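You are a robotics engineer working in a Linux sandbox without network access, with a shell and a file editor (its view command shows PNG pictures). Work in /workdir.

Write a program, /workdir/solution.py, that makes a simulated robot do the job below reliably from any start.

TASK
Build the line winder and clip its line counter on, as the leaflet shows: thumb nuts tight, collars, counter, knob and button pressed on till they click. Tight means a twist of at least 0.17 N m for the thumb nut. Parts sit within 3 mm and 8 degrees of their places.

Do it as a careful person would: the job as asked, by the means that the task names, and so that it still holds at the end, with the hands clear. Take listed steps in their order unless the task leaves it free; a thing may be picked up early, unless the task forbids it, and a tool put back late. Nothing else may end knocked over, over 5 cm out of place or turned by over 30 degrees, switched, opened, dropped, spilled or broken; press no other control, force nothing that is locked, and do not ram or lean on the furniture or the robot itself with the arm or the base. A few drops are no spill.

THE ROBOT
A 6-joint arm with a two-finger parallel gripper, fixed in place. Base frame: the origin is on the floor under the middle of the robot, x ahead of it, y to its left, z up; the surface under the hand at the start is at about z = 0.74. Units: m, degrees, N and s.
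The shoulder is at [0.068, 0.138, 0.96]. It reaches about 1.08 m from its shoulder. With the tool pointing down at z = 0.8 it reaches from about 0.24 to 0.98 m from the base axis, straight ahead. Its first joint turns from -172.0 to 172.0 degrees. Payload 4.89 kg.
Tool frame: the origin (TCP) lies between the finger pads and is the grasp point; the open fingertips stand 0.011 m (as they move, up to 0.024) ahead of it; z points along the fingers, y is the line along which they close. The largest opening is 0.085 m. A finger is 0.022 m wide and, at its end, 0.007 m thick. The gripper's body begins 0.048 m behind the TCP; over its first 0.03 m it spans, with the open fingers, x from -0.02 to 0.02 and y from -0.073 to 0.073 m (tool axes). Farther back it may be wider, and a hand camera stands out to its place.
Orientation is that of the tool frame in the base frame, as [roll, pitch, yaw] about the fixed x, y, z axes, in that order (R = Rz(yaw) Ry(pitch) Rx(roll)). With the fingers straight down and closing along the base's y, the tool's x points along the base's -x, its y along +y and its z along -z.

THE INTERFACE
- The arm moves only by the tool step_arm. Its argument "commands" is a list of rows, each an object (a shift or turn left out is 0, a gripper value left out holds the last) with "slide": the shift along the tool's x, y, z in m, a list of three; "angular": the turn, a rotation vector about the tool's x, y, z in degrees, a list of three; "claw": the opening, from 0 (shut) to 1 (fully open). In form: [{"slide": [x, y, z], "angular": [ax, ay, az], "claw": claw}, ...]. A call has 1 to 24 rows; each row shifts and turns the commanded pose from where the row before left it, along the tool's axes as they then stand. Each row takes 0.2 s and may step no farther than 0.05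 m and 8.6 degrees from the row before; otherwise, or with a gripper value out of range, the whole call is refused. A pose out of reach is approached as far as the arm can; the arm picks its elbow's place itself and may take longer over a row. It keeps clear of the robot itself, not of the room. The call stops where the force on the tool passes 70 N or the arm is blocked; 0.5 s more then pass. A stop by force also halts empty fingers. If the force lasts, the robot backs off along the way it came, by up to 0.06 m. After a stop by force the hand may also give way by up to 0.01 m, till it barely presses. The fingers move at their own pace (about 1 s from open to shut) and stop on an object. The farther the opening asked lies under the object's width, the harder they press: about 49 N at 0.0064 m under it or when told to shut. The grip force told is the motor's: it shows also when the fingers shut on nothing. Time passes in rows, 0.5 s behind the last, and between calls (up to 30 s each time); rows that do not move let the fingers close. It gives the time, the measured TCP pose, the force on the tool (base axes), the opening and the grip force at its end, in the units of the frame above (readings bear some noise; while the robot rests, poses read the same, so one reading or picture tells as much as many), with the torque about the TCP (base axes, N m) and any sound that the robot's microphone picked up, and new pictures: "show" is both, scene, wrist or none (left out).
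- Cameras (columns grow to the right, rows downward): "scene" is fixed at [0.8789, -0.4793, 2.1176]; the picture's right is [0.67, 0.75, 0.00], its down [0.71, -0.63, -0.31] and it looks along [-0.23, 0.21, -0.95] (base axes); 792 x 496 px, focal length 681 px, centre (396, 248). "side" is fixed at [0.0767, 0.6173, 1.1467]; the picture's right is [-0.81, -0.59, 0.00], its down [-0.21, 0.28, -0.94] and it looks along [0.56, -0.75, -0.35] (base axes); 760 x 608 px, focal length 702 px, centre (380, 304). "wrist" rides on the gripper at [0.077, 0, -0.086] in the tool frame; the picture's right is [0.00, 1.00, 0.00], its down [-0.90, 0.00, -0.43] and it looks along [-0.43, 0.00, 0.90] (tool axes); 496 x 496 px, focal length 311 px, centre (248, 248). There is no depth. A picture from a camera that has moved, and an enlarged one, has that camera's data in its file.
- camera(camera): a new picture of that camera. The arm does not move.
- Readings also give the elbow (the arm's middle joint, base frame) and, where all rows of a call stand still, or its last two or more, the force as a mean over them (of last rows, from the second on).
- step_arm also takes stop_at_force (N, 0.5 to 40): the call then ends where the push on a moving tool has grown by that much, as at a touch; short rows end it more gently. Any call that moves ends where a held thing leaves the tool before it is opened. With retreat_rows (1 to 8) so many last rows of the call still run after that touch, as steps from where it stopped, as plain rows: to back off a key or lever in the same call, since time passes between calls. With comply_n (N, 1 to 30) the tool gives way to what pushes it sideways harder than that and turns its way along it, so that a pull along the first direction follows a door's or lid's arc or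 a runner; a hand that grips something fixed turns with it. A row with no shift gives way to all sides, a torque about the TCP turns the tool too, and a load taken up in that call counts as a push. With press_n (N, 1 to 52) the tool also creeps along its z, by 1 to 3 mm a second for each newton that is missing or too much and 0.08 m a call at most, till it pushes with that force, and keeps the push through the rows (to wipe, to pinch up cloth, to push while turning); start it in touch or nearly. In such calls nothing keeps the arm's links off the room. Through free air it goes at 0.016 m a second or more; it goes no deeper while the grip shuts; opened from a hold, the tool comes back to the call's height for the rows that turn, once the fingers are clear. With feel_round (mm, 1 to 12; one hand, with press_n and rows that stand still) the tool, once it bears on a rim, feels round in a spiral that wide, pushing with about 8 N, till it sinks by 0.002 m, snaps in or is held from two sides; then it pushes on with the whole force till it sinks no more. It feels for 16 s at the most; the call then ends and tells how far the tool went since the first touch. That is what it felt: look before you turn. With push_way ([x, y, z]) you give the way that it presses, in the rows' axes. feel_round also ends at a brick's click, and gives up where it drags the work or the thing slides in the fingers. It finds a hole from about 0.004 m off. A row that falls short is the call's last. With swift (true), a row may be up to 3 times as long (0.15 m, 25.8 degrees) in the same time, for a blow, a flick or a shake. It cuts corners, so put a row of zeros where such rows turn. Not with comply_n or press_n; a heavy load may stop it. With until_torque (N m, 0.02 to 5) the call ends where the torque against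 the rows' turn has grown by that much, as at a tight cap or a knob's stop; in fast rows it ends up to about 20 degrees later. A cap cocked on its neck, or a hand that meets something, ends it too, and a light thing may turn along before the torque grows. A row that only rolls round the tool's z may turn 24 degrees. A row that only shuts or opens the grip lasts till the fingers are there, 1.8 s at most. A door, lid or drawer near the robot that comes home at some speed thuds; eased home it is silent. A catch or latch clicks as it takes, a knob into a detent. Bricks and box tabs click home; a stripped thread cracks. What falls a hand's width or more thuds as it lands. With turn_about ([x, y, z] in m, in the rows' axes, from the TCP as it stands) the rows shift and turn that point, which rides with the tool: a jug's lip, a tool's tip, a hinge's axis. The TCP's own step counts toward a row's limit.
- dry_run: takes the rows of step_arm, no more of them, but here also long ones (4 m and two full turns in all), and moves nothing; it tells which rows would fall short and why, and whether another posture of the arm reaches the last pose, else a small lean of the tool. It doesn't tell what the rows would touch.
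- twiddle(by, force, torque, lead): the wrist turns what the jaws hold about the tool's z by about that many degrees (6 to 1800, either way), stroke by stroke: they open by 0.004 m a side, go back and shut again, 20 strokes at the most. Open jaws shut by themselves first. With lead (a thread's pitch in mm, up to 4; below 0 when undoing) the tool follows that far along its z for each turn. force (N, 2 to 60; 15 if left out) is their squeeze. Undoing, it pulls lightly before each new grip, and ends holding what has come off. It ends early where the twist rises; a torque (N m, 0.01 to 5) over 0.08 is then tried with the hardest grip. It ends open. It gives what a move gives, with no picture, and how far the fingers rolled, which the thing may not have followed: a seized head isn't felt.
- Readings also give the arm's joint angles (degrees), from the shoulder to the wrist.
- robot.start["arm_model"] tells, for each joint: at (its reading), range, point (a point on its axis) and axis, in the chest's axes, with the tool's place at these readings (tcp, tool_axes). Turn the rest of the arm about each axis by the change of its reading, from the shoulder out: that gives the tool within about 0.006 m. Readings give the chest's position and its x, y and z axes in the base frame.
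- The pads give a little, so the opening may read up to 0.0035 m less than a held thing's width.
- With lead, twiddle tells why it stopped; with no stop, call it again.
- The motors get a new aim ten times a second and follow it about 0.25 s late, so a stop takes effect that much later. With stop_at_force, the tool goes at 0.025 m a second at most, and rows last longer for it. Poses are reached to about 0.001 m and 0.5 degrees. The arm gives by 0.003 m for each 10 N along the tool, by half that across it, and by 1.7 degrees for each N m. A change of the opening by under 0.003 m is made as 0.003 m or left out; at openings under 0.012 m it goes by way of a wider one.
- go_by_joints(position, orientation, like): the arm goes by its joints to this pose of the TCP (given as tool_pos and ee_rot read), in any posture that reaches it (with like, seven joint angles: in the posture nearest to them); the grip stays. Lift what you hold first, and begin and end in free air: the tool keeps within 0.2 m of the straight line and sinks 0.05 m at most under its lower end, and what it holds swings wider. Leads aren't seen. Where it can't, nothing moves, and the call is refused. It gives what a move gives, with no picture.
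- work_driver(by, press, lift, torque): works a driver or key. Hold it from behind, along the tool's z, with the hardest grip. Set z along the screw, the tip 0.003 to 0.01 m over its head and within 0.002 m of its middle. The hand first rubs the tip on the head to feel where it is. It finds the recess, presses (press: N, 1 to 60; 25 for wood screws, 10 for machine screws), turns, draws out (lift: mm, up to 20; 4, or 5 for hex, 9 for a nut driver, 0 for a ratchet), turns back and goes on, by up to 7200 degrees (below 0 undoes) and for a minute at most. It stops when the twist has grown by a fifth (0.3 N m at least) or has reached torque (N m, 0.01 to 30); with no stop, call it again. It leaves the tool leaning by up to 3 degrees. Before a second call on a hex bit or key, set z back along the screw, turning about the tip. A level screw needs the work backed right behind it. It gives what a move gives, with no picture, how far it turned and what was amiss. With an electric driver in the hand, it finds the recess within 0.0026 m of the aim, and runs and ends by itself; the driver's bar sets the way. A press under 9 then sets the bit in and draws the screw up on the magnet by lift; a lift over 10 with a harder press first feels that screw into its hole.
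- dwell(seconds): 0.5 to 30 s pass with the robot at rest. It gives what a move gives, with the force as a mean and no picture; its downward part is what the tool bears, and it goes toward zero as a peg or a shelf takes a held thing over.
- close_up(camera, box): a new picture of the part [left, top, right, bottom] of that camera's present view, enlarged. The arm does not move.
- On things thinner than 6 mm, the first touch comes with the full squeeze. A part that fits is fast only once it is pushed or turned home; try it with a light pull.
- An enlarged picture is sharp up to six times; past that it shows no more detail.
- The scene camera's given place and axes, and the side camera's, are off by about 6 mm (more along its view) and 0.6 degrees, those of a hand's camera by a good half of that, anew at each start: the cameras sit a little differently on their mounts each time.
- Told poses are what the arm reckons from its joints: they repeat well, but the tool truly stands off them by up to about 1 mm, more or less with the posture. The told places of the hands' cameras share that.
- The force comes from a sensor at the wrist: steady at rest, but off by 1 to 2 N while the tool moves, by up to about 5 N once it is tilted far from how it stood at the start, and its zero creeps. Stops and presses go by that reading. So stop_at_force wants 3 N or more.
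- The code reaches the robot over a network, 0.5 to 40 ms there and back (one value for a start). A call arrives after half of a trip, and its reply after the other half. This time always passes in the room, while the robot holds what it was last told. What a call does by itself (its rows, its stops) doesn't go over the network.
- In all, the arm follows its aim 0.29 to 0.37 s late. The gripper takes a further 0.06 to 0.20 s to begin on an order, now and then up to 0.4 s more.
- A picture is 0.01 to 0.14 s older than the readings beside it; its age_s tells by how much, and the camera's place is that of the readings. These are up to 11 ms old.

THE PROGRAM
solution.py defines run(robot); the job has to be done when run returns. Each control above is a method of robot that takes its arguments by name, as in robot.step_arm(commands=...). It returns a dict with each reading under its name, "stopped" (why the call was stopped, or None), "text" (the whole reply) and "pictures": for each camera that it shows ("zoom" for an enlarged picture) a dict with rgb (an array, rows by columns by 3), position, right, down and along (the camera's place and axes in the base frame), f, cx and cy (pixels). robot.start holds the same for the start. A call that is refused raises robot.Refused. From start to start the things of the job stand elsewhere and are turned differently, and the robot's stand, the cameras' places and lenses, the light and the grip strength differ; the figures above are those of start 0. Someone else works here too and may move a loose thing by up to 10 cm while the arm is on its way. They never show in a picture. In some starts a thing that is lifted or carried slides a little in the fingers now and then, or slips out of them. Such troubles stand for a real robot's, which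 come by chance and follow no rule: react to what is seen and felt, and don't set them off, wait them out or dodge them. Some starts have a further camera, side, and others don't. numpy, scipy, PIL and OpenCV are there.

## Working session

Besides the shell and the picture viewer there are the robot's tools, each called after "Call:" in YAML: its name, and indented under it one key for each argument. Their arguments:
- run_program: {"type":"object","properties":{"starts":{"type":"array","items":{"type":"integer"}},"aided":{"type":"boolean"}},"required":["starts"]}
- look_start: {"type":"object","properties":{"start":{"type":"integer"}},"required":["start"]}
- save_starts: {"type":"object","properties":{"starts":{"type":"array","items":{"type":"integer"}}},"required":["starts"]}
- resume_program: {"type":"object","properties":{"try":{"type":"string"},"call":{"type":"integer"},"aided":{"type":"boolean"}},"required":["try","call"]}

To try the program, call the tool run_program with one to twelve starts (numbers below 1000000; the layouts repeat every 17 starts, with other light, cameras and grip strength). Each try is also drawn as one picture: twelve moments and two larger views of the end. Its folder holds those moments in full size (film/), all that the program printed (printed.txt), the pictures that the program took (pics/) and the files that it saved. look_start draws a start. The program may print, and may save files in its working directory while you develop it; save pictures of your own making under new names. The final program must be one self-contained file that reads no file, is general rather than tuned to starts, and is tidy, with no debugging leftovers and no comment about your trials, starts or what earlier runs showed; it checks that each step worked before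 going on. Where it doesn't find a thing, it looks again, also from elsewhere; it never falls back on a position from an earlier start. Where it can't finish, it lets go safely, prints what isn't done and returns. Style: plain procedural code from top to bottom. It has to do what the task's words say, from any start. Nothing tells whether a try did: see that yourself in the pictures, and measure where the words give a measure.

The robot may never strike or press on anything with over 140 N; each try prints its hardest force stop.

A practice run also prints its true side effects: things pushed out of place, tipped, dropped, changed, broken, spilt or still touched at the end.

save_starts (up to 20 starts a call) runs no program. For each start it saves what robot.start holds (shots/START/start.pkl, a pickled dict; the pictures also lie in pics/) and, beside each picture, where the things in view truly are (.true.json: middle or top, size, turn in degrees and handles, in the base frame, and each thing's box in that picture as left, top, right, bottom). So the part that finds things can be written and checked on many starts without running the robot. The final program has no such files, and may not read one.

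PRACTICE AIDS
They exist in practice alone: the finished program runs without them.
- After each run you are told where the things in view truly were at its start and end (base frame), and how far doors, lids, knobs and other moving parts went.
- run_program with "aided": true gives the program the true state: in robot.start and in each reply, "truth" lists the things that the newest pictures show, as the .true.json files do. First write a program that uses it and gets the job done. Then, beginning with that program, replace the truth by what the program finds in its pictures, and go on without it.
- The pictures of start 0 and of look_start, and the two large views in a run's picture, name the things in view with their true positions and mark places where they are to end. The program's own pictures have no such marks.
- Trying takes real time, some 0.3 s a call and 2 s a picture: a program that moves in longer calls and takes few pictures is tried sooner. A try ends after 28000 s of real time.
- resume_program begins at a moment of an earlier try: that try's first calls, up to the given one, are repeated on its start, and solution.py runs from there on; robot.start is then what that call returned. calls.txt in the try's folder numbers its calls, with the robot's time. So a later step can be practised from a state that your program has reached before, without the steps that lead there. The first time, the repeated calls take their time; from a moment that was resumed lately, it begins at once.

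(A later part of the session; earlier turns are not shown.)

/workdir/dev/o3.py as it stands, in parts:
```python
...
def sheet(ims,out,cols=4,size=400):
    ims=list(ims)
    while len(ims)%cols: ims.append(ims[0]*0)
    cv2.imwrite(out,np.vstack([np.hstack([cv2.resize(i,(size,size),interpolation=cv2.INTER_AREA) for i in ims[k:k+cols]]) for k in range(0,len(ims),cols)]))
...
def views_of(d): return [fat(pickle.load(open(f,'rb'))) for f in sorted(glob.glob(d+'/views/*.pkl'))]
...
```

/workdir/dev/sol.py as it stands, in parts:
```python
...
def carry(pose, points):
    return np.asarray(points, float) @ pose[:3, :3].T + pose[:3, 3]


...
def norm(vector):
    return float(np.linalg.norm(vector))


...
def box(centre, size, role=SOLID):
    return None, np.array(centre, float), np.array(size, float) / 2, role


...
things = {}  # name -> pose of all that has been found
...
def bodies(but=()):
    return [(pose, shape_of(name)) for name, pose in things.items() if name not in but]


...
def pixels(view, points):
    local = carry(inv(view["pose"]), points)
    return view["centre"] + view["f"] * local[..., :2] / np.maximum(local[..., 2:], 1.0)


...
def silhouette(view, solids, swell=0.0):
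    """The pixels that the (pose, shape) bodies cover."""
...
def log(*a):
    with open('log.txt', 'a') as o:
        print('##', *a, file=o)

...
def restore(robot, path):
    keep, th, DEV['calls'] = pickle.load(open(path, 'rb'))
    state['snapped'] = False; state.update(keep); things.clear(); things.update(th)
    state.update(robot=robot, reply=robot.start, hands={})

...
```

```bash
cd /workdir; cat dev/hooks.py dev/x2.py dev/x3.py dev/x5.py dev/o2.py dev/o3.py dev/res.sh dev/short.py dev/ov.py
```

```text
# ================= DEV HOOKS =================
import pickle, time as _time, os, sys
np.set_printoptions(precision=2, suppress=True, linewidth=160)
DEV = dict(calls=0, pics=0, n=0)

class Spy:
    def __init__(self, robot):
        self._r = robot; self.start = robot.start; self.Refused = robot.Refused
    def __getattr__(self, name):
        f = getattr(self._r, name)
        def g(**kw):
            DEV['calls'] += 1
            r = f(**kw)
            DEV['pics'] += len(r.get('pictures') or {})
            with open('log.txt', 'a') as o:
                k = {a: (b if a != 'commands' else len(b)) for a, b in kw.items()}
                t = r.get('text', '')
                o.write(f"[{DEV['calls']}] {name} {k}\n" + ('' if name in ('camera', 'close_up') else '    ' + t.replace('\n', ' | ') + '\n'))
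            return r
        return g

def log(*a):
    with open('log.txt', 'a') as o:
        print('##', *a, file=o)

def say(*a):
    a = [round(float(x), 2) if isinstance(x, float) else x for x in a]
    print(f"[{DEV['calls']}]", *a, file=open("say.txt", "a")); log(*a)

def checkpoint(label):
    keep = {k: v for k, v in state.items() if k not in ('robot', 'reply', 'hands')}
    pickle.dump((keep, dict(things), DEV['calls']), open(f"ck_{DEV['calls']:04d}_{label.replace(' ', '_')}.pkl", 'wb'))

def restore(robot, path):
    keep, th, DEV['calls'] = pickle.load(open(path, 'rb'))
    state['snapped'] = False; state.update(keep); things.clear(); things.update(th)
    state.update(robot=robot, reply=robot.start, hands={})

def brief(pose, ref=None):
    p = pose if ref is None else inv(ref) @ pose
    return f"{p[:3, 3]} {rotation_of(p)}"

def overlay(view, items, label, blockers=()):
    img = np.ascontiguousarray(np.clip((view['rgb'] / 255) ** 0.75 * 255, 0, 255).astype(np.uint8)[..., ::-1])
    cols = [(0, 255, 255), (255, 0, 255), (0, 255, 0), (255, 255, 0)]
    for i, (shape, pose) in enumerate(items):
        _, spots, _ = visible_edges(shape, pose, view, list(blockers), 6)
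        for u, v in spots:
            cv2.circle(img, (int(round(u * 16)), int(round(v * 16))), 12, cols[i % 4], -1, cv2.LINE_AA, 4)
    DEV['n'] += 1
    cv2.putText(img, f"{DEV['calls']} {label}", (4, 14), 0, 0.45, (255, 255, 255), 1)
    os.makedirs('ov', exist_ok=True)
    cv2.imwrite(f"ov/{DEV['calls']:04d}_{DEV['n']:03d}_{label.split(':')[0].replace(' ', '_')}.jpg", img)

def slim(view):
    return dict({k: v for k, v in view.items() if k not in ('tones', 'maps', 'rgb')}, rgb=view['rgb'].astype(np.uint8))

def fat(view):
    rgb = view['rgb'].astype(np.float32)
    return dict(view, rgb=rgb, tones=cv2.GaussianBlur(np.log(rgb + 25), (0, 0), 0.9))

_photo = photo
def photo(points=None):
    view = _photo(points)
    os.makedirs('views', exist_ok=True)
    pickle.dump(dict(slim(view), tool=tool(), opening=opening()), open(f"views/{DEV['calls']:04d}.pkl", 'wb'))
    DEV['view'] = view
    return view

def report(what, name, view, shape, pose, fit, others, before, pivot=None):
    pivot = shift(*before[:3, 3]) if pivot is None else pivot
    d = inv(pivot) @ pose @ inv(before) @ pivot
    say(what, name, 'fit %.2f' % fit, brief(d))
    overlay(view, [(shape, pose)], f"{what} {name}: {fit:.2f}", others)
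def start0():
    b = state['bench']
    def up(x, y, yaw=0, z=0): return shift(x, y, b + z) @ turn(Z, yaw)
    things.update({
        'axle upright': up(634.1, 261.3, -5), 'thumb nut 1': up(642, -301), 'thumb nut 2': up(365, 154), 'thumb nut 3': up(447, -79),
        'thumb nut 4': up(460, -307), 'speed knob': up(543, -298), 'jog button': up(365.5, -81), 'counter rail': up(440.4, -479, -40),
        'counter shoe': up(840.9, -400.4, 115), 'tool block': up(609.7, 110.4, 0),
        'line counter': up(353.4, -239, 211.2, 13.4) @ turn(X, -82.7),
        'axle rack': up(627.25, -469.5), 'braid spool': up(630.1, -422.2, 0, 49.7), 'brake hub': up(654.2, -496.1, 0, 27.5),
        'felt washer': up(654.2, -544.1, 0, 23.6), 'brass spacer': up(586.2, -493.1, 0, 15.5), 'axle collar': up(586.3, -543.1, 0, 18.8),
        'shaft rack': up(480.45, 187), 'drive disc': up(456.5, 135.1, -90, 28.5), 'take-up spool': up(486.2, 228, -90, 32.9),
        'shaft collar': up(508.1, 134.8, -90, 17.3), 'line guide': up(561.4, 182.05, 0, 6),
        'leaflet': up(731.5, -62, -1.5) @ turn(Y, 29)})
CK, LAST = '008_start0/ck_0024_cal.pkl', 20
SKIP = (0,1,2,3,4,5,6,7,8,9,10,12,13)
def run(robot):
    robot = Spy(robot); t0 = _time.process_time()
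    if CK: restore(robot, '/workdir/runs/' + CK)
    else:
        begin(robot)
        find_base(); feel_bench(); calibrate(); say('base', brief(things['base']), 'lens', brief(state['lens']))
        start0(); state['done'] = 0
    try:
      for k in range(state.get('done', 0), LAST):
        state['done'] = k; checkpoint(STEPS[k][0])
        if k in SKIP: continue
        mount(*STEPS[k]); say('DONE', STEPS[k][0], state['reply']['time'])
      state['done'] = LAST; checkpoint('end')
    except Stuck as e: say('STUCK', e)
    say('cpu', _time.process_time() - t0)
def run(robot):
    robot = Spy(robot); begin(robot)
    find_base(); feel_bench(); calibrate(); print('base', brief(things['base']), 'lens', brief(state['lens']))
    checkpoint('cal')
    for x, y in ((-190, 230), (120, 230), (120, -90), (-190, -90), (-190, -410), (120, -410)):
        if look_at(carry(things['base'], (x, y, 0)), 480, slants=(5, 20, 35)): photo()
        else: print('no view', x, y)
import sys; sys.path.insert(0,'/workdir/dev')
from sol import *
import glob
from mont import mont
d=sys.argv[1]
fs=sorted(glob.glob(d+'/views/*.pkl'))
ims=[]
for f in fs:
    v=pickle.load(open(f,'rb')); ims.append(v['rgb'][...,::-1]); print(f, v['f'], v['grain'])
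while len(ims)%4: ims.append(ims[0]*0)
im=np.vstack([np.hstack([cv2.resize(i,(400,400),interpolation=cv2.INTER_AREA) for i in ims[k:k+4]]) for k in range(0,len(ims),4)])
cv2.imwrite('/workdir/m0.png',im)
import sys; sys.path.insert(0,'/workdir/dev')
from sol import *
import glob
def sheet(ims,out,cols=4,size=400):
    ims=list(ims)
    while len(ims)%cols: ims.append(ims[0]*0)
    cv2.imwrite(out,np.vstack([np.hstack([cv2.resize(i,(size,size),interpolation=cv2.INTER_AREA) for i in ims[k:k+cols]]) for k in range(0,len(ims),cols)]))
def draw(view, items, blockers=(),sp=6):
    img = np.ascontiguousarray(np.clip((view['rgb'] / 255) ** 0.75 * 255, 0, 255).astype(np.uint8)[..., ::-1])
    cols = [(0, 255, 255), (255, 0, 255), (0, 255, 0), (255, 255, 0)]
    for i, (shape, pose) in enumerate(items):
        _, spots, _ = visible_edges(shape, pose, view, list(blockers), sp)
        for u, v in spots: cv2.circle(img, (int(round(u * 16)), int(round(v * 16))), 12, cols[i % 4], -1, cv2.LINE_AA, 4)
    return img
def views_of(d): return [fat(pickle.load(open(f,'rb'))) for f in sorted(glob.glob(d+'/views/*.pkl'))]
if __name__=='__main__':
  for d,b in (('runs/007_start0',shift(571.59,-81.17,740.18)@turn(Z,-.15)),('runs/007_start5',shift(559.76,385.25,739.88)@turn(Z,44.56))):
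    views=views_of(d)[1:]
    twist, slack = np.zeros(12), np.array([8, 8, 0.1, 0.01, 0.01, 2, 3, 3, 4, 0.5, 0.5, 0.5])
    for reach in (9,9,6,6, 4, 3, 2, 1.5, 1.2, 1, 1,1):
        base, matches, levers = nudged(b, twist[:6], b), [], []
        for view in views:
            view["pose"] = view["told"] @ shift(*twist[6:9]) @ turn(twist[9:])
            if match := edge_matches(SHAPES["base"], base, view, [], reach):
                matches.append(match)
                levers.append(np.hstack([leverage(match, base), -leverage(match, view["pose"])]))
        step, fit = solve_edges(matches, levers, twist, slack, reach)
        twist += step
        print(reach,twist,round(fit,2))
    for v in views:
        p,f=refine(SHAPES['base'],base,[v],(2,2,2,.3,.3,.3),reaches=(1.5,1,1),pivot=base@shift(0,70,50)); print('   ',brief(p@shift(0,70,50),base@shift(0,70,50)),round(f,2))
  sheet([draw(v,[(SHAPES['base'],base)]) for v in views[:6]],'m0.png',3,496)
#!/bin/bash
# res.sh run call last
cd /workdir; f=$(cd runs; ls $1/ck_$(printf %04d $2)_* | tail -1)
sed -i "s|^CK, LAST.*|CK, LAST = '$f', ${3:-20}|" dev/x3.py; dev/build.sh dev/x2.py dev/x3.py; grep ^CK dev/x3.py
import sys,re
for l in open(sys.argv[1]+'/log.txt'):
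    l=re.sub(r' \| (joint angles|elbow|joints allow[^:]*|chest position|chest axes): \[[^|]*\]','',l.rstrip())
    l=l.replace('tool_pos: ','').replace('ee_rot: ','').replace('grip_width','w').replace('grasp_force','g').replace('ft_torque','T').replace('force:','F').replace('time: ','t')
    m=re.match(r'\[(\d+)\]',l)
    if m: n=int(m.group(1))
    if int(sys.argv[2])<=n<=int(sys.argv[3]): print(l if not l.startswith('    ') else l[2:], end='\n' if not m or 'camera' in l else '')
import sys,glob,cv2,numpy as np,os
d=sys.argv[1]; lo=int(sys.argv[2]); hi=int(sys.argv[3]); cols=int(sys.argv[4]) if len(sys.argv)>4 else 4; size=int(sys.argv[5]) if len(sys.argv)>5 else 400
pat=sys.argv[6] if len(sys.argv)>6 else ''
fs=[f for f in sorted(glob.glob(d+'/ov/*.jpg')) if lo<=int(os.path.basename(f)[:4])<=hi and pat in f]
ims=[cv2.resize(cv2.imread(f),(size,size),interpolation=cv2.INTER_AREA) for f in fs]
while len(ims)%cols: ims.append(ims[0]*0)
cv2.imwrite('/workdir/m0.png',np.vstack([np.hstack(ims[k:k+cols]) for k in range(0,len(ims),cols)]))
```

```bash
cd /workdir; cat > dev/o6.py <<'E'
import sys; sys.path.insert(0,'/workdir/dev')
from o3 import *
ims=[]
for s in sys.argv[1:]:
    vs=views_of(f'runs/016_start{s}')[-6:]
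    ims+=[v['rgb'][...,::-1].astype(np.uint8) for v in vs]
sheet(ims,'m0.png',3,496)
E
python3 dev/o6.py 18; cat runs/016_start*/printed.txt | grep -v '^$' | head -40
```

```text
base [602.65 348.05 739.93] [-0.    0.02 44.81] lens [-2.91 -0.39 -4.28] [0.52 0.01 0.07]
base [567.4  312.25 739.65] [-0.    0.01 44.93] lens [-0.62 -0.91  0.81] [-0.    0.01  0.14]
base [531.87 348.78 739.68] [ 0.    0.01 45.02] lens [-2.9  -6.51  5.2 ] [-0.15 -0.2  -0.26]
base [603.07 419.56 740.33] [ 0.   -0.   45.07] lens [-4.25  1.31 -2.67] [-0.3   0.27  0.21]
base [722.29 -80.15 739.8 ] [ 0.01  0.01 -0.17] lens [ 1.4  -1.99 -3.31] [-0.07 -0.54  0.41]
base [ 572.39 -129.22  739.47] [-0.    0.01 -0.04] lens [-0.76 -0.69 10.58] [-0.23 -0.3   0.08]
```

View /workdir/m0.png

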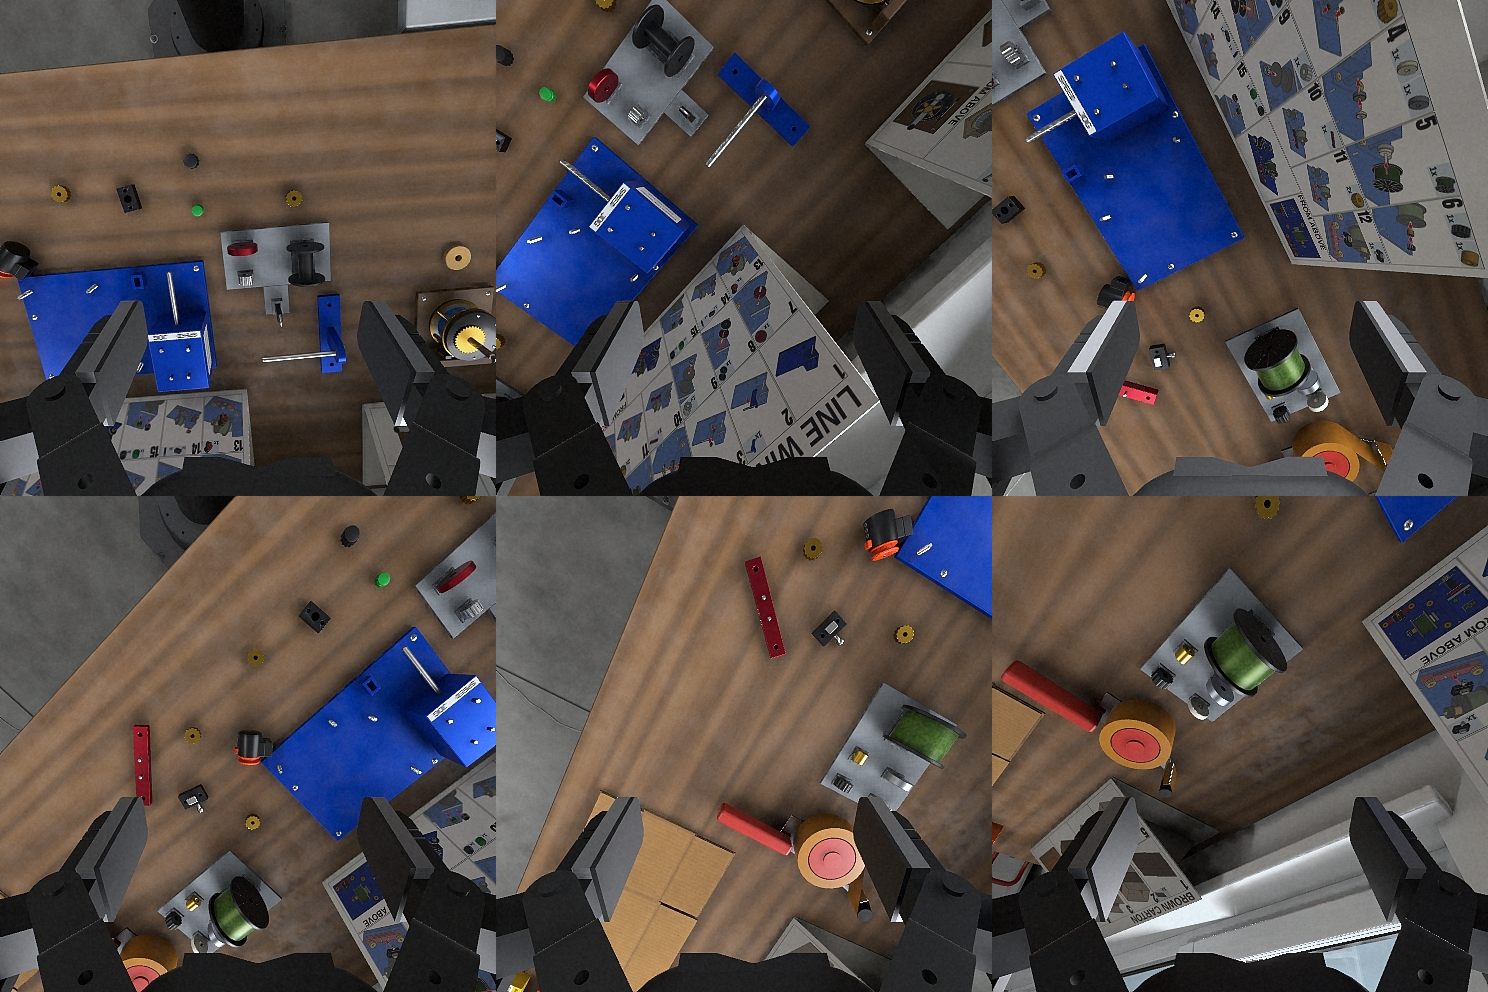

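```bash
cd /workdir; cat > dev/o7.py <<'E'
import sys; sys.path.insert(0,'/workdir/dev')
from o3 import *
class R: start={}
ims=[]
for s in sys.argv[1:]:
    d=f'runs/016_start{s}'
    restore(R, glob.glob(d+'/ck_*cal.pkl')[0])
    vs=views_of(d)[-6:]
    x,y=np.meshgrid(np.arange(-420,380,1.3),np.arange(-700,520,1.3),indexing='ij')
    P=carry(things['base'],np.dstack([x,y,x*0+5]))
    best=np.full(x.shape,-1.);out=np.zeros(x.shape+(3,),np.float32)
    for v in vs:
        sp=pixels(v,P).astype(np.float32)
        ok=cv2.remap((~silhouette(v,v['hand'],3)).astype(np.float32),sp[...,0],sp[...,1],cv2.INTER_LINEAR)>0.99
        w=v['pose'][:3,3]-P; sc=w[...,2]/np.linalg.norm(w,axis=2)*ok-~ok*2
        im=cv2.remap(v['rgb'],sp[...,0],sp[...,1],cv2.INTER_LINEAR)
        m=sc>best; out[m]=im[m]; best[m]=sc[m]
    ims.append(((out/255)**.75*255)[...,::-1].astype(np.uint8))
cv2.imwrite('m0.png',np.vstack([np.hstack(ims[k:k+2]) for k in range(0,len(ims),2)]))
E
python3 dev/o7.py 19 20 21 28
```

```text
(no output)
```

View /workdir/m0.png

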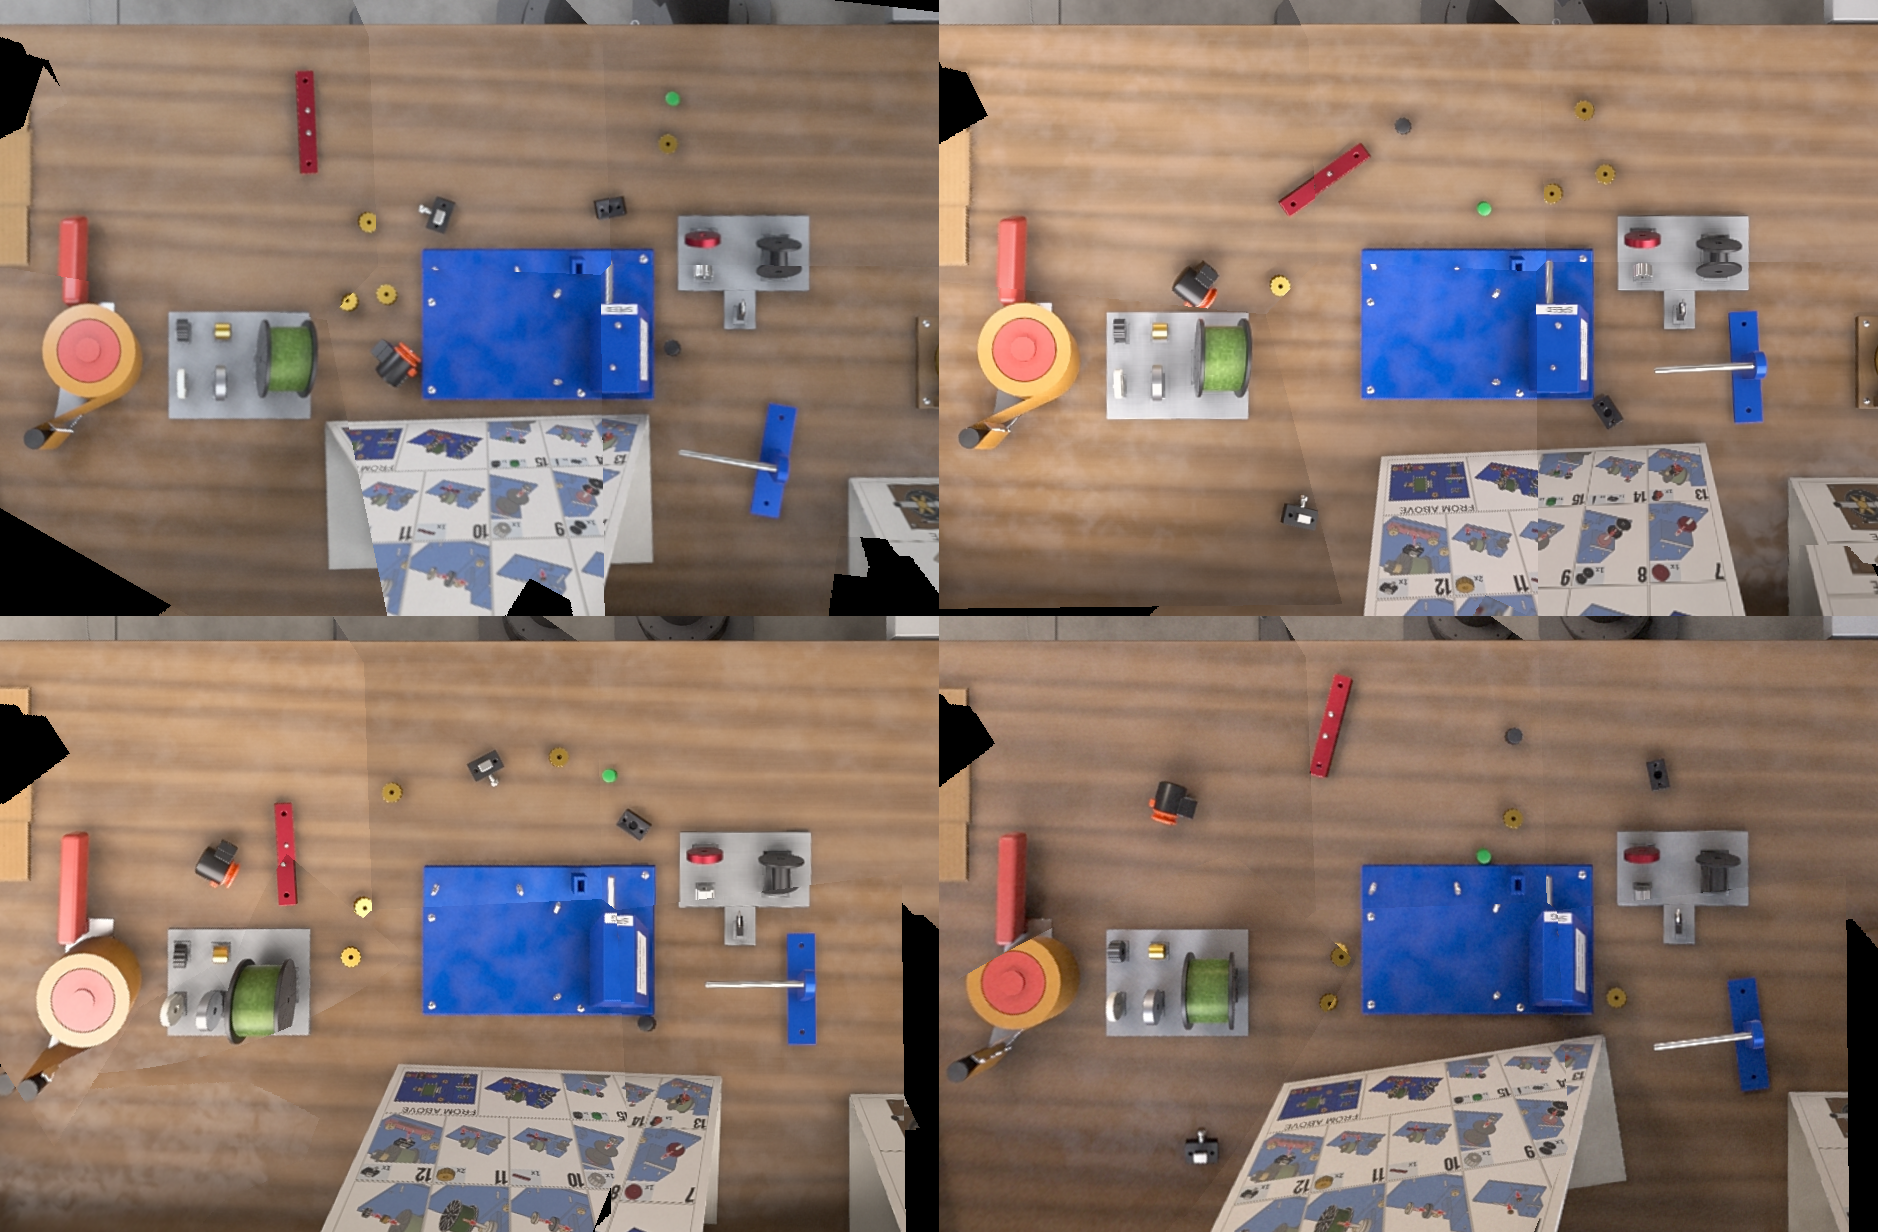

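```bash
cd /workdir; cat > dev/o8.py <<'E'
import sys; sys.path.insert(0,'/workdir/dev')
from o3 import *
class R: start={}
ims=[]
for s,k in ((18,3),(19,3),(20,5),(21,5),(28,4),(32,2)):
    d=f'runs/016_start{s}'
    restore(R, glob.glob(d+'/ck_*cal.pkl')[0])
    v=views_of(d)[-6:][k]
    rgb=cv2.GaussianBlur(v['rgb'],(0,0),1.2)
    l=np.log(rgb+6)
    a=l[...,0]-l[...,1]; b=l[...,2]-l[...,1]
    m=silhouette(v,[(things['base'],[box((-100,-80,0),(550,900,0.1))])])&~silhouette(v,v['hand']+bodies(),4)
    print(s,np.median(a[m]),np.median(b[m]),np.percentile(a[m],[10,25,75,90]),np.percentile(b[m],[10,25,75,90]), np.median(rgb[m],0))
    lab=np.dstack([np.full_like(a,170),128+np.clip(a-np.median(a[m]),-.6,.6)*150,128-np.clip(b-np.median(b[m]),-.6,.6)*150]).astype(np.uint8)
    ims+=[v['rgb'][...,::-1].astype(np.uint8),cv2.cvtColor(lab,cv2.COLOR_LAB2BGR)]
sheet(ims,'m0.png',4,440)
E
python3 dev/o8.py
```

```text
18 0.21017122 -0.20586586 [0.02 0.19 0.22 0.23] [-0.25 -0.23 -0.17  0.01] [112.65  90.68  72.39]
19 0.22485542 -0.19558811 [-0.01  0.21  0.24  0.24] [-0.23 -0.22 -0.16  0.05] [125.17  98.99  80.42]
20 0.268785 -0.26718473 [0.01 0.25 0.29 0.3 ] [-0.32 -0.3  -0.24  0.01] [163.06 125.56  93.55]
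21 0.27973795 -0.26548147 [0.03 0.25 0.29 0.31] [-0.32 -0.29 -0.23 -0.02] [141.57 105.4   78.62]
28 0.28020573 -0.21799874 [0.21 0.27 0.29 0.3 ] [-0.26 -0.24 -0.19 -0.14] [114.68  86.44  68.2 ]
32 0.24084234 -0.20660233 [0.01 0.21 0.26 0.28] [-0.28 -0.25 -0.15  0.04] [156.91 122.64  98.03]
```

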